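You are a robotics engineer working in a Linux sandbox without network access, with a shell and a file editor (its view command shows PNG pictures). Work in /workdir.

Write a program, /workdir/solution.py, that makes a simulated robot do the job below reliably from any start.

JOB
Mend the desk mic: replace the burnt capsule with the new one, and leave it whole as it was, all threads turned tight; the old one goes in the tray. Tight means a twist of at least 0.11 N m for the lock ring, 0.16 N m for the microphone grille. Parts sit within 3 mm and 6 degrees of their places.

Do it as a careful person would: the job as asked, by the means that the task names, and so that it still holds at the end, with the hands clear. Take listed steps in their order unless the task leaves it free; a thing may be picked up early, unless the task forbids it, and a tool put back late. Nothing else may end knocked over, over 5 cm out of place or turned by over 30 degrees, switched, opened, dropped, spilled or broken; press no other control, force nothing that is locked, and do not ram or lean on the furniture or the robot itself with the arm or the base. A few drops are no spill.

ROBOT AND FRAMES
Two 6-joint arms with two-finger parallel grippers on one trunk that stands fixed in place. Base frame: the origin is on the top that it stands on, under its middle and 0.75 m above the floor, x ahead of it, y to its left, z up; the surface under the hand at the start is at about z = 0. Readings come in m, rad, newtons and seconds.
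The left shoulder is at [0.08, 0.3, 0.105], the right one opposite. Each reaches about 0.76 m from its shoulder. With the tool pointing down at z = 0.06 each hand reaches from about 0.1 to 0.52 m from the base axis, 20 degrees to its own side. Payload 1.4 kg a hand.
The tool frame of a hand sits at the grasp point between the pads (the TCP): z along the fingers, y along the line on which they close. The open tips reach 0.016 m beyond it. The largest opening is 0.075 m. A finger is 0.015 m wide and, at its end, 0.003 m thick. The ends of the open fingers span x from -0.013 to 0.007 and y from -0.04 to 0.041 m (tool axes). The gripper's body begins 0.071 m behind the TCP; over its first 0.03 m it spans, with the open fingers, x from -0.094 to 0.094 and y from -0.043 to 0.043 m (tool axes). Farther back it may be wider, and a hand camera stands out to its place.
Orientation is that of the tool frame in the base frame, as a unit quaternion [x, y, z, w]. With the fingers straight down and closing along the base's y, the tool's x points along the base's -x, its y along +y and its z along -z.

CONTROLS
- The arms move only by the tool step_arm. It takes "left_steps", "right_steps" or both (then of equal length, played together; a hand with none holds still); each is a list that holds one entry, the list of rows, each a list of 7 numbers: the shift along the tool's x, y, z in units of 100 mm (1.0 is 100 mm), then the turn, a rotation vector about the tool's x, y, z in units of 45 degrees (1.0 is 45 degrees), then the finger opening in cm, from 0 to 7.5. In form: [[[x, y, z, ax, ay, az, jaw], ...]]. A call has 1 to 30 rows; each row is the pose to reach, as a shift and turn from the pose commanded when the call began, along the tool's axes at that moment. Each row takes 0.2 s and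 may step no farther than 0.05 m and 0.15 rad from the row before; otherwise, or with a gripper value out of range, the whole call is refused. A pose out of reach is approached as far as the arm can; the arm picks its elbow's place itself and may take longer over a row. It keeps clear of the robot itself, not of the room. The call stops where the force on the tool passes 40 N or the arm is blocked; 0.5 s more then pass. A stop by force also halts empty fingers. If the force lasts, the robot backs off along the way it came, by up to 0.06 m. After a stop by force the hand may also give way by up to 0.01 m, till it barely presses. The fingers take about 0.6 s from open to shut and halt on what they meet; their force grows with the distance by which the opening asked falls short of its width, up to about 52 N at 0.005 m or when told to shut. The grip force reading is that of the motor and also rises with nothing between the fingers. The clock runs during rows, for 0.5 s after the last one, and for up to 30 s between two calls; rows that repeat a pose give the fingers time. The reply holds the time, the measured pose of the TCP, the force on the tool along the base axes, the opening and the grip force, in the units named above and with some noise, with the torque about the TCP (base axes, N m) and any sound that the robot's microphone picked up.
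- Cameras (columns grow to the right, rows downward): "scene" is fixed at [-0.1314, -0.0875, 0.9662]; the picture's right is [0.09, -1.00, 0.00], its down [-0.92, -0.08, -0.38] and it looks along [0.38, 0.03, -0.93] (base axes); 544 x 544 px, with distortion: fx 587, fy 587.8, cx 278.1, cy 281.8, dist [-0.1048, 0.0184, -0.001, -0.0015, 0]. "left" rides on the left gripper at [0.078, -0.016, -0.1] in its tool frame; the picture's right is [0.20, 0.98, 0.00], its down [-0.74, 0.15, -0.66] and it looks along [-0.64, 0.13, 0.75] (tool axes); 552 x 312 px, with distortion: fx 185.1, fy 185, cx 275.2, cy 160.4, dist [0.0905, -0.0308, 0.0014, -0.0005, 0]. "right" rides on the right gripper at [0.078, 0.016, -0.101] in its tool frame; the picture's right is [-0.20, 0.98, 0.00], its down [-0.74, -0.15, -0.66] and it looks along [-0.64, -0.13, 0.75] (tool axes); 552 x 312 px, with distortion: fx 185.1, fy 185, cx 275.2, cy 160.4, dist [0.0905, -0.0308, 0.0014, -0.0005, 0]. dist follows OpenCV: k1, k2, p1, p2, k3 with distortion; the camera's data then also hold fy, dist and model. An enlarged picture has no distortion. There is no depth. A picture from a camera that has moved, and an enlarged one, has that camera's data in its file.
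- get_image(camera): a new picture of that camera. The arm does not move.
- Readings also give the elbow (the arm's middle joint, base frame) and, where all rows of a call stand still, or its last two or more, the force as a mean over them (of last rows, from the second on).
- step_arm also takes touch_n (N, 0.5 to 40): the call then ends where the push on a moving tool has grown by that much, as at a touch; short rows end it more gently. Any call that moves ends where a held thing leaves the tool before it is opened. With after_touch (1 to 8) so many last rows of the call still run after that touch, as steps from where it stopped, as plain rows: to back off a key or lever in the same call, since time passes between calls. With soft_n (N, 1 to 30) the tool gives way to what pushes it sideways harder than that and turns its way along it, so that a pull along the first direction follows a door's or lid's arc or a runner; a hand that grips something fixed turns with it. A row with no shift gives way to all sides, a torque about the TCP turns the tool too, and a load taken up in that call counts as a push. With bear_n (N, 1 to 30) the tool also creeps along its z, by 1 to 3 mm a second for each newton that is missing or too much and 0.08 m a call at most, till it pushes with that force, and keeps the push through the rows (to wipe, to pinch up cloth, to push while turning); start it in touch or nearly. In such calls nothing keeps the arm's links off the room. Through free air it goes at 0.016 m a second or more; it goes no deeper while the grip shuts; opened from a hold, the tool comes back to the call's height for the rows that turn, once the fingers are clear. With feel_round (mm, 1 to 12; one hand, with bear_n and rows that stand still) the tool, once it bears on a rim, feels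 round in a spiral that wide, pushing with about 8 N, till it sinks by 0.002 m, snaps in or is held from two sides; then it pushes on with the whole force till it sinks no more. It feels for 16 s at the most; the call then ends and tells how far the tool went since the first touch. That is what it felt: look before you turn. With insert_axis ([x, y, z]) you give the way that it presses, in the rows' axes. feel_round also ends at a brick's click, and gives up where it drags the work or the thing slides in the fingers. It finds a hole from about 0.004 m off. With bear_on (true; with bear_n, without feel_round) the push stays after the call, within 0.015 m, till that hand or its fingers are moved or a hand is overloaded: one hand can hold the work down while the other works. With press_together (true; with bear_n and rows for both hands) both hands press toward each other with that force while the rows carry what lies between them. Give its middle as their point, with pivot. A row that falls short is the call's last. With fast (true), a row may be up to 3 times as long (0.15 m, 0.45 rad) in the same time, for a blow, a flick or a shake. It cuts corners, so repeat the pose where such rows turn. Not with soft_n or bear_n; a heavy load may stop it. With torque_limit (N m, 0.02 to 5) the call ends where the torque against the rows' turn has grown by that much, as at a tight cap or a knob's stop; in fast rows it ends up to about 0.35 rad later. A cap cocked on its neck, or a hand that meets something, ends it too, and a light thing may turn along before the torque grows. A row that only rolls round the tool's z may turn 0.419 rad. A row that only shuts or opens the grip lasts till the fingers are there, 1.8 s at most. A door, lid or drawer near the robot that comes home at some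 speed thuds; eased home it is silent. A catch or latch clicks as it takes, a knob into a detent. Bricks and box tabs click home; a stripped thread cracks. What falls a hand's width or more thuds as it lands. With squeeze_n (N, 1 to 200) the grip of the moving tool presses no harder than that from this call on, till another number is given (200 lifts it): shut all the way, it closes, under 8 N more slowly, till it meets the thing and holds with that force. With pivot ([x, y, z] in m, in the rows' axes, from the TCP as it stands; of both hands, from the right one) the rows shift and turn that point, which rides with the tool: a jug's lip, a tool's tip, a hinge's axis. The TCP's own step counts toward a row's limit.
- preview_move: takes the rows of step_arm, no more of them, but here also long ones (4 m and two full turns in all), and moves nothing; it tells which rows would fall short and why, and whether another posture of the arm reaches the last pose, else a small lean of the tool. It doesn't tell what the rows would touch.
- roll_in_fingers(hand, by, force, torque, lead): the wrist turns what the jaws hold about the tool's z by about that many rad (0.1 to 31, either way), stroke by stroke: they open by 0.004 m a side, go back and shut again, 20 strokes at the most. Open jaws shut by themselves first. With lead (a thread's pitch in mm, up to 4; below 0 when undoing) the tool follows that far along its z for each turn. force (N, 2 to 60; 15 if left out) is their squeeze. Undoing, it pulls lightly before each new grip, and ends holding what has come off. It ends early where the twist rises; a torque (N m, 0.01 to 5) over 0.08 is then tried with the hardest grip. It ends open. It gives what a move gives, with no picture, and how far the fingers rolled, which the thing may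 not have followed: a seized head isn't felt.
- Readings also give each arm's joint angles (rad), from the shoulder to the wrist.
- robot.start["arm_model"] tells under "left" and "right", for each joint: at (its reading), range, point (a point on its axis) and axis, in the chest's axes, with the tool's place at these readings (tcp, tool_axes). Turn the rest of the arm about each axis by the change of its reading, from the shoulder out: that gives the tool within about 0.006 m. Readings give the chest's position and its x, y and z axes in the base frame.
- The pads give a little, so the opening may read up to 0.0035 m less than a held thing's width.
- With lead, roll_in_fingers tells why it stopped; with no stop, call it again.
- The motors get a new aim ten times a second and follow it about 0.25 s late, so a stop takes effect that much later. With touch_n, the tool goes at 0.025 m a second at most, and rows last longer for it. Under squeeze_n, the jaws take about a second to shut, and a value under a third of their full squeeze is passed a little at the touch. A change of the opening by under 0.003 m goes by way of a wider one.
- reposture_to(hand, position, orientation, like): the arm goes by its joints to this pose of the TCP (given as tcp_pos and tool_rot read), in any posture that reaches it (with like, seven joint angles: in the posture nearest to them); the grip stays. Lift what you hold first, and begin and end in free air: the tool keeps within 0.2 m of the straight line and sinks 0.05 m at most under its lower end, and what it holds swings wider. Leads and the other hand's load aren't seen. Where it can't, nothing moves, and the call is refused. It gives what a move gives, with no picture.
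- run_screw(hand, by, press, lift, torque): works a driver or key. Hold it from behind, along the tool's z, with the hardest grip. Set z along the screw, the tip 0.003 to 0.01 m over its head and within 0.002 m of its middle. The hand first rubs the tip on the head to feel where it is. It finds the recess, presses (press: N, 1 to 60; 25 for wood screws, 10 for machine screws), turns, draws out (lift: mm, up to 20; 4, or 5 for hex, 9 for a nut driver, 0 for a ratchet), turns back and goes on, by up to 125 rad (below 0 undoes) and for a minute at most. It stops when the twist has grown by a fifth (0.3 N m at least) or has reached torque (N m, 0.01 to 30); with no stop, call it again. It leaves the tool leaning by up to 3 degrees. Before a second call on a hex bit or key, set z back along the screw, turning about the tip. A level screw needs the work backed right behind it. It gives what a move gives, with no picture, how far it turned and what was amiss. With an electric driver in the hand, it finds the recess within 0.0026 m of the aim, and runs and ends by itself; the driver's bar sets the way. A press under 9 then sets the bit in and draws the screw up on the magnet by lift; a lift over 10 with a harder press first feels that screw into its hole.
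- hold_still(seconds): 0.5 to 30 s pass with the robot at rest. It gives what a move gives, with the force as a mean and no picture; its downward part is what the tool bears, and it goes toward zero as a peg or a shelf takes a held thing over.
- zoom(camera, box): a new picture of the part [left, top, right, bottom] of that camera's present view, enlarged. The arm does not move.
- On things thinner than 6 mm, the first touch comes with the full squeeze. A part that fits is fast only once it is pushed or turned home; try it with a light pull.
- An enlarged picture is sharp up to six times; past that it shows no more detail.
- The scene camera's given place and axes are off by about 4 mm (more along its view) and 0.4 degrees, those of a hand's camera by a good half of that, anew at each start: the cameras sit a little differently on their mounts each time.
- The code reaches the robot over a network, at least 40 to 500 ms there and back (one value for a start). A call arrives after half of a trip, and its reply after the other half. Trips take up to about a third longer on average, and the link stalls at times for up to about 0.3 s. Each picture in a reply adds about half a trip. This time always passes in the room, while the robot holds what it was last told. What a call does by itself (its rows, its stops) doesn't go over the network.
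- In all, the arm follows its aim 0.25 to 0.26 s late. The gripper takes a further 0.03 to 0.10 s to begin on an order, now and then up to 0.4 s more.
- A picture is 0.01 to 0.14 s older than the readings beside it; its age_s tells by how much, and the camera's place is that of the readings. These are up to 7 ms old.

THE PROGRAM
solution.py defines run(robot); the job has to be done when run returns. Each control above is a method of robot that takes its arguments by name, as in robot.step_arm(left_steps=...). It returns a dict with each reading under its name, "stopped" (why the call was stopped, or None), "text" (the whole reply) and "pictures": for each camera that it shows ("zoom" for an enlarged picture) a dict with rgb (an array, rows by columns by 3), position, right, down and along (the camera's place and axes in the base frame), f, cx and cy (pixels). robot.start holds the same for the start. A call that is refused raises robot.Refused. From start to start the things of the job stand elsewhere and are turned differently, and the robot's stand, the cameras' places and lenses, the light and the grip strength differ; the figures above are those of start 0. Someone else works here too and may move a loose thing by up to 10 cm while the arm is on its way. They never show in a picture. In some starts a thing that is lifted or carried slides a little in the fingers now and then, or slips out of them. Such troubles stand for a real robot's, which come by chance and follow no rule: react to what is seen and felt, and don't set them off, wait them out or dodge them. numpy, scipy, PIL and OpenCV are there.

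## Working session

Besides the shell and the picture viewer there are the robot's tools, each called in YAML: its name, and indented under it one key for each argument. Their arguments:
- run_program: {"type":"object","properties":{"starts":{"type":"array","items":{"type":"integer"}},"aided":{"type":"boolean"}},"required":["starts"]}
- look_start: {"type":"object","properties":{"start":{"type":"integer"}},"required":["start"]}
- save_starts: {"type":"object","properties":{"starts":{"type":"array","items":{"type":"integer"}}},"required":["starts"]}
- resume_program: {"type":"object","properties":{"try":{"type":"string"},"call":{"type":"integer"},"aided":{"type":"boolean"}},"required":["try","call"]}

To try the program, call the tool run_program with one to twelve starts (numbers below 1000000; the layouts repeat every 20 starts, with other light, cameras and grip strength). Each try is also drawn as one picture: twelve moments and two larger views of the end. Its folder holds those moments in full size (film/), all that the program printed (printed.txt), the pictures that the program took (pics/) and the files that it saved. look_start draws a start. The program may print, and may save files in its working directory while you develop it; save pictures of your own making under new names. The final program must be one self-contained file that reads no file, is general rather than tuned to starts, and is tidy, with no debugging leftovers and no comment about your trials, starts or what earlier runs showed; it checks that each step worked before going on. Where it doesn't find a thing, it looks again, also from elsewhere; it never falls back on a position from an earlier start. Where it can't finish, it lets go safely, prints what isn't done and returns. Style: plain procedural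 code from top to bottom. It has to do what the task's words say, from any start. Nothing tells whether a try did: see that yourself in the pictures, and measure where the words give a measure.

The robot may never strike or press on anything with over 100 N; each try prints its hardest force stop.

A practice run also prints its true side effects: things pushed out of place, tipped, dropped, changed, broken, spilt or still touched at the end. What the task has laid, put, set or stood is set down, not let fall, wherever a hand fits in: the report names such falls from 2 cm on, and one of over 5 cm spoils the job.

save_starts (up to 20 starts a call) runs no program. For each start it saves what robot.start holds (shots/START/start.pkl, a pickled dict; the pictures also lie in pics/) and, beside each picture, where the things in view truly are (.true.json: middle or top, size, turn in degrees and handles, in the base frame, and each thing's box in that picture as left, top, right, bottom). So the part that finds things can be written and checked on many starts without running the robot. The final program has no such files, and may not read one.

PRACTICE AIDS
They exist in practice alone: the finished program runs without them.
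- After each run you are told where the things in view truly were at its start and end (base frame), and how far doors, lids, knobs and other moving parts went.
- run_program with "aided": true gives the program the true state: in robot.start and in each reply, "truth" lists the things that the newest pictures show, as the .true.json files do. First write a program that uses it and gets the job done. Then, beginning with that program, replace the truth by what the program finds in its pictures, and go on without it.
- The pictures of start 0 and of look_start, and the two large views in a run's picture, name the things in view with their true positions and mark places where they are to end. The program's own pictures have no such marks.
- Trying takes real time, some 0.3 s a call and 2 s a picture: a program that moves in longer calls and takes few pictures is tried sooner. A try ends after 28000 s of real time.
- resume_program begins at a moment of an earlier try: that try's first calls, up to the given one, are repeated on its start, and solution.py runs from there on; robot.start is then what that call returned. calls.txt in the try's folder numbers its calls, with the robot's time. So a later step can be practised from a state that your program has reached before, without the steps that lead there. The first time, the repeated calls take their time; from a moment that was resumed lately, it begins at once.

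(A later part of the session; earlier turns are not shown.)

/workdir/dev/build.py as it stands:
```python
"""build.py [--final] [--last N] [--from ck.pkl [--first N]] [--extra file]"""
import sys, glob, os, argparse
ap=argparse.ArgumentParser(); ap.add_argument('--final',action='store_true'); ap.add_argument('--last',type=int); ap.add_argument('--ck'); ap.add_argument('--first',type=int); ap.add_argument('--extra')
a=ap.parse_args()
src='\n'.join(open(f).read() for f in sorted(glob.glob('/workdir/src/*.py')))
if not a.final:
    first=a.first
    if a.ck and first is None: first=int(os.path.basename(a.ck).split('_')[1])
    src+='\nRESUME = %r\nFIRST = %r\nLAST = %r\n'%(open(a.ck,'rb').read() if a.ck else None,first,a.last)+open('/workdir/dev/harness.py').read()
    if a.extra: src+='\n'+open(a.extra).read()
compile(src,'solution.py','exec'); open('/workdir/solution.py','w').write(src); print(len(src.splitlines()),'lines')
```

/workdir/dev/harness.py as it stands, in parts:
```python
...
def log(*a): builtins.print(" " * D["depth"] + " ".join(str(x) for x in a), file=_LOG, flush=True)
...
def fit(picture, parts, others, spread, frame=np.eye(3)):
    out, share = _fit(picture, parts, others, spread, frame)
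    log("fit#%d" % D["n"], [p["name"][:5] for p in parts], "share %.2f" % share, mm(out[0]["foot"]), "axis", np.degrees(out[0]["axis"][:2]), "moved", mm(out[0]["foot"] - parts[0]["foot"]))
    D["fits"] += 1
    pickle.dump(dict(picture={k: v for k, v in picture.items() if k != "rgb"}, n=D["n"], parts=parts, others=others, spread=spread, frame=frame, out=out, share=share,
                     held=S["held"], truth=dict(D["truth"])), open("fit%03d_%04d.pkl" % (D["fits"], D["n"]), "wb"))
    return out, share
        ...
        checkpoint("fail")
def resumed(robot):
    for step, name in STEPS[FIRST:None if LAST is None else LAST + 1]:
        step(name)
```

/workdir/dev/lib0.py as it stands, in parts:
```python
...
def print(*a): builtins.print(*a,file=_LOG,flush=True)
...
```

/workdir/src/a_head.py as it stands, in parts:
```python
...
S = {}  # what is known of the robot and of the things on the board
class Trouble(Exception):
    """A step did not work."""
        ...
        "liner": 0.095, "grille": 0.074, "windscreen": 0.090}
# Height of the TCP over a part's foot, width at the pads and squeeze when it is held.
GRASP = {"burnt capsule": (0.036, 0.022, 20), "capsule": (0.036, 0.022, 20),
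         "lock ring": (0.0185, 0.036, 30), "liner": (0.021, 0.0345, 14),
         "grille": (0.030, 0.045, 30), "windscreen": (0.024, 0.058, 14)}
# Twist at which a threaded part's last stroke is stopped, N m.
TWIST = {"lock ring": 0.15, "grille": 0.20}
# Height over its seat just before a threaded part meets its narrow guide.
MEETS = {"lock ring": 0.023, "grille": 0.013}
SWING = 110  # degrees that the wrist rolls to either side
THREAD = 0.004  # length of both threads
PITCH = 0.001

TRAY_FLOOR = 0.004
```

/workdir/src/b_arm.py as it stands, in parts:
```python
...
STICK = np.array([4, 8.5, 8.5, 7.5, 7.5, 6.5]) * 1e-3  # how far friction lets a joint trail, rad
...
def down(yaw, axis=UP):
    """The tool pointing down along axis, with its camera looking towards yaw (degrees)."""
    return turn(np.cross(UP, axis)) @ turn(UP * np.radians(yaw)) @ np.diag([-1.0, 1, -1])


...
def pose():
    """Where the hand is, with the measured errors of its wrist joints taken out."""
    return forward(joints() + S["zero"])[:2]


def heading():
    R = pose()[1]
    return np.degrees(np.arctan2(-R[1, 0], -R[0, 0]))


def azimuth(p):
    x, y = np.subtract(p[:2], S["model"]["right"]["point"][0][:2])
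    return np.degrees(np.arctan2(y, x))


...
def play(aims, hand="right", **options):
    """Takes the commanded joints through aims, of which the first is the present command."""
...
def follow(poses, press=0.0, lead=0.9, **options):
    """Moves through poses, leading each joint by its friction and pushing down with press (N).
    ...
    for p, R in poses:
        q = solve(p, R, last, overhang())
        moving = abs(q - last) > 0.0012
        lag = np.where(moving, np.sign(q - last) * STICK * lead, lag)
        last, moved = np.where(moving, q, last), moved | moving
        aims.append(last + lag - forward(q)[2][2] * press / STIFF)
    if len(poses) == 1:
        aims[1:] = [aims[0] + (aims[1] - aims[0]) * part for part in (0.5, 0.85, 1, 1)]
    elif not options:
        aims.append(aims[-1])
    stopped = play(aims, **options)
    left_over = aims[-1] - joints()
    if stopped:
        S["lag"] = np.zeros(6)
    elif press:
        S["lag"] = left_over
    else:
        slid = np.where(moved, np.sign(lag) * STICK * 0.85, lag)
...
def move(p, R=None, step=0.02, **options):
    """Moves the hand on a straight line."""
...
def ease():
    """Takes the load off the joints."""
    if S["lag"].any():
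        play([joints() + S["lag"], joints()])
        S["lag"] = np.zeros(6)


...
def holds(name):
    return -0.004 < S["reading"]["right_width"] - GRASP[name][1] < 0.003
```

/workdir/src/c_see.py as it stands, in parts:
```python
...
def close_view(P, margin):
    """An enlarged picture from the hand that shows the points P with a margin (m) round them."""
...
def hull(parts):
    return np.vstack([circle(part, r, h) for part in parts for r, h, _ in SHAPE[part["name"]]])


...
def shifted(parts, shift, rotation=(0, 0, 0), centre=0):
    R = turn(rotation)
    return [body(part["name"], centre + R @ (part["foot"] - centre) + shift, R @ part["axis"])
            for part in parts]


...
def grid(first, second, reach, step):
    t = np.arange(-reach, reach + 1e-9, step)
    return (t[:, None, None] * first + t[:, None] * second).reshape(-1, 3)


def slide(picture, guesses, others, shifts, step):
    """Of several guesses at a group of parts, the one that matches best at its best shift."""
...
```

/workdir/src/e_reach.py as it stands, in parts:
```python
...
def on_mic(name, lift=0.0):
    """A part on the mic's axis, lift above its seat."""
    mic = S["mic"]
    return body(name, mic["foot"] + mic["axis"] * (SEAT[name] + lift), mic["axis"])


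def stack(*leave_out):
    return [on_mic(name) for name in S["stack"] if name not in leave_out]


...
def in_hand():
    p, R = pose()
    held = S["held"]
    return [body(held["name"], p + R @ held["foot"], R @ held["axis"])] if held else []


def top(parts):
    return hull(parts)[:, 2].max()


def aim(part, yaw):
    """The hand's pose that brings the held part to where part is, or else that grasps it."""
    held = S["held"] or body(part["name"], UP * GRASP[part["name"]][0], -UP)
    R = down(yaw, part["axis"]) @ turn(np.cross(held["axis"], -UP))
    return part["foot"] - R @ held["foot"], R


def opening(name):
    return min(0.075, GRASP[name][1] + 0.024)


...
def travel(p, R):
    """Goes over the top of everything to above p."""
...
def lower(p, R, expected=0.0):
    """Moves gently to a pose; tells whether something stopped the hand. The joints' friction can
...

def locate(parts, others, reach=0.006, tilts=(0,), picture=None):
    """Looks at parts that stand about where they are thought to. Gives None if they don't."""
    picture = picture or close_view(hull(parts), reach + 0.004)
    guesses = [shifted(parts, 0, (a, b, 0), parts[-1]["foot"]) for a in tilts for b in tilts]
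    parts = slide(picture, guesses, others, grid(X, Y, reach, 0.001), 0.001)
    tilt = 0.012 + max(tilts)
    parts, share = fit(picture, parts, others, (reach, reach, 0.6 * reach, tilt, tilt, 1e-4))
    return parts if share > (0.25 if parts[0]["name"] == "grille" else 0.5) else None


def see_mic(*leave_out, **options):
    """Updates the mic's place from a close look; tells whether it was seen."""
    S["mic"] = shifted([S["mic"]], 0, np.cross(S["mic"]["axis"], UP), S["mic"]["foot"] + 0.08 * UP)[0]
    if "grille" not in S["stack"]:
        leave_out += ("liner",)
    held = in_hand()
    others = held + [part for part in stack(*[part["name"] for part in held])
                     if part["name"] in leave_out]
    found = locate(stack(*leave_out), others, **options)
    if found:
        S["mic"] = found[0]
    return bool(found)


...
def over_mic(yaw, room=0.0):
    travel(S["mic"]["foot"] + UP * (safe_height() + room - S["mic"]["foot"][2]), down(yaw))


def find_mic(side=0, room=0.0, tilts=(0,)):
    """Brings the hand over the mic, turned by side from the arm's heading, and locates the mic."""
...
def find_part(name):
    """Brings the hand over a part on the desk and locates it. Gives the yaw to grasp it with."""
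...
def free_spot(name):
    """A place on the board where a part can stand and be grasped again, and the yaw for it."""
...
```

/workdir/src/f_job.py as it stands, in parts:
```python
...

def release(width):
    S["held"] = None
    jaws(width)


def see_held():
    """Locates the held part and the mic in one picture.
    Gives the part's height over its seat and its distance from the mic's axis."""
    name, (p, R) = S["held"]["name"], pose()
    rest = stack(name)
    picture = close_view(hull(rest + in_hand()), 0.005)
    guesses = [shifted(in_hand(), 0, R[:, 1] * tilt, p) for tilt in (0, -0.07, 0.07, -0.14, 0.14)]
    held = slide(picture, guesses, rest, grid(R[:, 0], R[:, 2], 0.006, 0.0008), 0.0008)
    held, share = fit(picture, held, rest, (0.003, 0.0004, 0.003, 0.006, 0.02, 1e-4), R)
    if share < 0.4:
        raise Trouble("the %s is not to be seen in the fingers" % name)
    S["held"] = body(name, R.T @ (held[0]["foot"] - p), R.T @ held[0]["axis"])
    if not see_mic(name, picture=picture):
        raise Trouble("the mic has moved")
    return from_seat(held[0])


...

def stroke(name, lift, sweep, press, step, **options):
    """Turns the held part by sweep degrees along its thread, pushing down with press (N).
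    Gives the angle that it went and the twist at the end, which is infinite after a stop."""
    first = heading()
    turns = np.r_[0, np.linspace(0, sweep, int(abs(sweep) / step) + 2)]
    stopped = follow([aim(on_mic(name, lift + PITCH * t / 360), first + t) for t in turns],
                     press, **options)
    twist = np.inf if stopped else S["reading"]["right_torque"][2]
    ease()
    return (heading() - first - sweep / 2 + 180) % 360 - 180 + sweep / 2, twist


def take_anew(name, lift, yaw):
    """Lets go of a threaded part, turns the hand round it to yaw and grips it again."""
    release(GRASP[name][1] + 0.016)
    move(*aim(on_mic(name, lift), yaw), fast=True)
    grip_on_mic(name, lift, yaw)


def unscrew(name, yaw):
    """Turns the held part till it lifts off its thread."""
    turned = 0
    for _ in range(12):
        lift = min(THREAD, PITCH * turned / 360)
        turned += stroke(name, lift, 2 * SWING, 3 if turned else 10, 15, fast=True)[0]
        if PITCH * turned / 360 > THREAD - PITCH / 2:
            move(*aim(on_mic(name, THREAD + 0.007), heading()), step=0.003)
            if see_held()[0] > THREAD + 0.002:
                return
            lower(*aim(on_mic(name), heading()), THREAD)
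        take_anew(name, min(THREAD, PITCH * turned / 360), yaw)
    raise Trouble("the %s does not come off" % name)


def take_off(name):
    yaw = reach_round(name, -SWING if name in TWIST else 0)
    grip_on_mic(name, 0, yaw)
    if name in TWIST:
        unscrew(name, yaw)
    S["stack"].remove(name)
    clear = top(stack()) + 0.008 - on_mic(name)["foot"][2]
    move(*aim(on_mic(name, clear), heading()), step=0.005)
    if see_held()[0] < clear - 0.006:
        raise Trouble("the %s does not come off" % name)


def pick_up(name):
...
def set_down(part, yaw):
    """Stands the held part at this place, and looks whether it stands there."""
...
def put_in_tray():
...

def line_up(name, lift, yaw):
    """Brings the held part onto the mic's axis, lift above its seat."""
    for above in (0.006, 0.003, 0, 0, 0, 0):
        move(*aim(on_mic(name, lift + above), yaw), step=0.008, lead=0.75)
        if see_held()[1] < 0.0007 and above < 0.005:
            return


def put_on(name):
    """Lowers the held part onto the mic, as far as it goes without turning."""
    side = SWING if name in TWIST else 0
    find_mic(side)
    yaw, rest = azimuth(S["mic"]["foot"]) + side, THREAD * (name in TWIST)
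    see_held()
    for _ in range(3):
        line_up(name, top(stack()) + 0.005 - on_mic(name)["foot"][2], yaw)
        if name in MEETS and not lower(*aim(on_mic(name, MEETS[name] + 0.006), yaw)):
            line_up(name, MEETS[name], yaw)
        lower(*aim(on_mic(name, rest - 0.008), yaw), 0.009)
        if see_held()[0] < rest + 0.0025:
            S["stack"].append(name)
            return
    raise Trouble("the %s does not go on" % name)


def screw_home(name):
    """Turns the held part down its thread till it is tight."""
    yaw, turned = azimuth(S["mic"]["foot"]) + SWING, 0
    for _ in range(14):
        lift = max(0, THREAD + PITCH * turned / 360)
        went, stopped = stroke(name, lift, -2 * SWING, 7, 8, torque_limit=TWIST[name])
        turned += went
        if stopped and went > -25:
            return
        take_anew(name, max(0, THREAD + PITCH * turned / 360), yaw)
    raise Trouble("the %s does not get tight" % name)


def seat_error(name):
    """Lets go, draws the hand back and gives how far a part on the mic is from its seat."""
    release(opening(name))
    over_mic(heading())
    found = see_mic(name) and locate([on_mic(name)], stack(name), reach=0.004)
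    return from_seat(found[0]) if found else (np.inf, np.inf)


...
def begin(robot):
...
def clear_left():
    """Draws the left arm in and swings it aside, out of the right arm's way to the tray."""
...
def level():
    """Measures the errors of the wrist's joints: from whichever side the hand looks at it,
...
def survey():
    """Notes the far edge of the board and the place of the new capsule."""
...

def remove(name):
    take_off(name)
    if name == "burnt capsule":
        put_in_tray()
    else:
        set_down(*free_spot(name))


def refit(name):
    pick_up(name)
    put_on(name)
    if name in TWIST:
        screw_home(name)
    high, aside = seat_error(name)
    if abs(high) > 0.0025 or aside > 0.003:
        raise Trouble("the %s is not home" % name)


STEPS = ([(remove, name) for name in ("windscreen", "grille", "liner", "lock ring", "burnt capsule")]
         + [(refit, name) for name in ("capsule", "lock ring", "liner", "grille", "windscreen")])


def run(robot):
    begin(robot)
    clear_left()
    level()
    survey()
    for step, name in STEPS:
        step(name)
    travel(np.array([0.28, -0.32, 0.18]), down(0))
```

```bash
cd /workdir && python3 - <<'E'
p='src/a_head.py'; s=open(p).read()
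a=s.index("# Height of the TCP over"); 
s=s[:a]+'''# Height of the TCP over a part's foot, width at the pads and squeeze when it is held.
GRASP = {"burnt capsule": (0.036, 0.022, 20), "capsule": (0.036, 0.022, 20),
         "lock ring": (0.0185, 0.036, 38), "liner": (0.021, 0.0345, 14),
         "grille": (0.030, 0.045, 38), "windscreen": (0.024, 0.058, 14)}
# How near to the mic's axis a part is brought before it is lowered.
PLAY = {"capsule": 0.0008, "lock ring": 0.0006, "liner": 0.001, "grille": 0.0012,
        "windscreen": 0.0015}
TIGHT = {"lock ring": 0.11, "grille": 0.16}  # N m
THREAD, PITCH = 0.003, 0.001  # of both threads
TURNS = 360 * THREAD / PITCH  # degrees
SWING = 110  # degrees that the wrist rolls to either side
TRAY_FLOOR = 0.004
'''
open(p,'w').write(s)

p='src/e_reach.py'; s=open(p).read()
a=s.index("def locate("); b=s.index("def see_mic")
s=s[:a]+'''def locate(parts, others, reach=0.006, tilts=(0,), picture=None):
    """Looks at parts that stand about where they are thought to. Gives None if they don't.
    The grille's rim mirrors the board, so less of its outline shows and its height is kept."""
    picture = picture or close_view(hull(parts), reach + 0.004)
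    guesses = [shifted(parts, 0, (a, b, 0), parts[-1]["foot"]) for a in tilts for b in tilts]
    parts = slide(picture, guesses, others, grid(X, Y, reach, 0.001), 0.001)
    shiny = parts[0]["name"] == "grille" and parts[0]["foot"][2] < S["floor"] + 0.03
    tilt, rise = 0.012 + max(tilts), 1e-4 if shiny else 0.6 * reach
    parts, share = fit(picture, parts, others, (reach, reach, rise, tilt, tilt, 1e-4))
    return parts if share > (0.25 if shiny else 0.5) else None


'''+s[b:]
open(p,'w').write(s)

p='src/f_job.py'; s=open(p).read()
s=s.replace('''def release(width):
    S["held"] = None
''','''def release(width):
    S["held"] = None
    ease()
''')
s=s.replace('''    guesses = [shifted(in_hand(), 0, R[:, 1] * tilt, p) for tilt in (0, -0.07, 0.07, -0.14, 0.14)]
    held = slide(picture, guesses, rest, grid(R[:, 0], R[:, 2], 0.006, 0.0008), 0.0008)
    held, share = fit(picture, held, rest, (0.003, 0.0004, 0.003, 0.006, 0.02, 1e-4), R)
    if share < 0.4:
''','''    share = 0
    for tilts, handicap in (((0,), 0), ((-0.3, -0.2, -0.1, 0.1, 0.2, 0.3), 0.08)):
        guesses = [shifted(in_hand(), 0, R[:, 1] * tilt, p) for tilt in tilts]
        guess = slide(picture, guesses, rest, grid(R[:, 0], R[:, 2], 0.008, 0.0008), 0.0008)
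        found = fit(picture, guess, rest, (0.003, 0.0004, 0.003, 0.006, 0.02, 1e-4), R)
        if found[1] - handicap >= share:
            held, share = found
        if share > 0.75:
            break
    if share < 0.4:
''')
a=s.index("def stroke("); b=s.index("def take_anew")
s=s[:a]+'''def stroke(name, lift, sweep, press, step, **options):
    """Turns the held part by sweep degrees along its thread, pushing down with press (N).
    Gives the angle that it went and whether it was stopped."""
    first = heading()
    turns = np.r_[0, np.linspace(0, sweep, int(abs(sweep) / step) + 2)]
    stopped = follow([aim(on_mic(name, lift + PITCH * t / 360), first + t) for t in turns],
                     press, **options)
    return (heading() - first - sweep / 2 + 180) % 360 - 180 + sweep / 2, bool(stopped)


'''+s[b:]
a=s.index("def unscrew("); b=s.index("def take_off")
s=s[:a]+'''def unscrew(name, yaw):
    """Turns the held part till it lifts off its thread."""
    turned = lift = 0
    for _ in range(12):
        turned += stroke(name, lift, 2 * SWING, 3 if turned else 10, 15, fast=True)[0]
        lift = THREAD * min(1, turned / TURNS)
        if turned > TURNS + 90:
            move(*aim(on_mic(name, THREAD + 0.009), heading()), step=0.003)
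            if see_held()[0] > THREAD + 0.0025:
                return
            lower(*aim(on_mic(name), heading()), THREAD + 0.002)
        take_anew(name, lift, yaw)
    raise Trouble("the %s does not come off" % name)


'''+s[b:]
s=s.replace("in TWIST","in TIGHT")
a=s.index("def line_up("); b=s.index("def seat_error")
s=s[:a]+'''def line_up(name, lift, yaw):
    """Brings the held part onto the mic's axis, lift above its seat."""
    for above in (0.006, 0.004, 0.002, 0, 0, 0):
        move(*aim(on_mic(name, lift + above), yaw), step=0.008, lead=0.75)
        if see_held()[1] < PLAY[name] and above < 0.005:
            return


def put_on(name):
    """Lowers the held part onto the mic, as far as it goes without turning."""
    side = SWING if name in TIGHT else 0
    find_mic(side)
    yaw, rest = azimuth(S["mic"]["foot"]) + side, THREAD * (name in TIGHT)
    see_held()
    for _ in range(3):
        line_up(name, top(stack()) + 0.004 - on_mic(name)["foot"][2], yaw)
        lower(*aim(on_mic(name, rest - 0.008), yaw), 0.009)
        if see_held()[0] < rest + 0.0025:
            S["stack"].append(name)
            return
    raise Trouble("the %s does not go on" % name)


def screw_home(name):
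    """Turns the held part down its thread, in short strokes at the end, till the twist has twice
    been well over what is asked. The wrist's friction is part of what is read."""
    yaw, turned, left = azimuth(S["mic"]["foot"]) + SWING, 0, 2 * SWING
    loaded = tight = 0
    while tight < 2:
        lift = THREAD * max(0, 1 - turned / TURNS)
        if turned > TURNS + 500 or loaded > 8:
            raise Trouble("the %s does not get tight" % name)
        if left < 6:
            take_anew(name, lift, yaw)
            left = 2 * SWING
        if loaded or turned > TURNS - 30:
            went, stopped = stroke(name, lift, -7, 7 + loaded, 4)
        else:
            went, stopped = stroke(name, lift, -min(left, TURNS - 15 - turned), 7, 8.4, torque_limit=0.15)
        turned, left, twist = turned - went, left + went, S["reading"]["right_torque"][2]
        loaded = loaded + 1 if stopped or twist > 0.13 else 0
        tight = tight + (twist > TIGHT[name] + 0.09) if loaded else 0
    if turned < TURNS - 300:
        raise Trouble("the %s jams on its thread" % name)


'''+s[b:]
a=s.index("def remove(name)")
s=s[:a]+'''def remove(name):
    if name in S["stack"]:
        take_off(name)
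    if name == "burnt capsule":
        if not S["held"]:
            pick_up(name)
        put_in_tray()
    elif S["held"]:
        set_down(*free_spot(name))
    else:
        find_part(name)


def refit(name):
    if name in S["stack"]:
        take_off(name)
    if not S["held"]:
        pick_up(name)
    put_on(name)
    if name in TIGHT:
        screw_home(name)
    high, aside = seat_error(name)
    if abs(high) > 0.0025 or aside > 0.003:
        raise Trouble("the %s is not home" % name)


def recover(name):
    """Gets the hand clear after a step has failed and looks whether the part is on the mic."""
    if S["held"] and holds(name) and name not in S["stack"]:
        return travel(*pose())
    release(opening(name))
    S["stack"] = [other for other in S["stack"] if other != name] + [name]
    over_mic(azimuth(S["mic"]["foot"]), 0.01)
    if not (see_mic(name, reach=0.016) and locate([on_mic(name)], stack(name))):
        S["stack"].remove(name)


def attempt(step, name):
    for tries_left in (3, 2, 1, 0):
        try:
            if tries_left < 3:
                recover(name)
            return step(name)
        except Trouble as trouble:
            if not tries_left:
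                raise
            print("Trying again, since", trouble)


STEPS = ([(remove, name) for name in ("windscreen", "grille", "liner", "lock ring", "burnt capsule")]
         + [(refit, name) for name in ("capsule", "lock ring", "liner", "grille", "windscreen")])


def run(robot):
    begin(robot)
    clear_left()
    level()
    survey()
    for step, name in STEPS:
        attempt(step, name)
    travel(np.array([0.28, -0.32, 0.18]), down(0))
'''
s=s.replace("""        line_up(name, top(stack()) + 0.004 - on_mic(name)["foot"][2], yaw)
        lower(""","""        line_up(name, top(stack()) + 0.004 - on_mic(name)["foot"][2], yaw)
        if name == "lock ring" and not lower(*aim(on_mic(name, RING_LIP + 0.006), yaw)):
            line_up(name, RING_LIP, yaw)
        lower(""")
open(p,'w').write(s)
p='src/a_head.py'; s=open(p).read()
s=s.replace('TIGHT = {','RING_LIP = 0.022  # height over its seat just before the ring\'s lip meets the capsule\nTIGHT = {')
open(p,'w').write(s)
p='dev/harness.py'; s=open(p).read()
s=s.replace("""LAST + 1]:
        step(name)""","""LAST + 1]:
        attempt(step, name)""")
s=s.replace('''def resumed(robot):''','''def print(*a): log("PRINT", *a); builtins.print(*a)
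def resumed(robot):''')
open(p,'w').write(s)
E
python3 dev/build.py
```

```text
1272 lines
```

```bash
cd /workdir && python3 - <<'E'
p='src/b_arm.py'; s=open(p).read()
s=s.replace("    elif not options:\n","    elif not options and not press:\n")
s=s.replace("""    if S["lag"].any():
        play(""","""    if (abs(S["lag"]) > 1.4 * STICK).any():
        play(""")
open(p,'w').write(s)
E
python3 dev/build.py
```

```text
1272 lines
```

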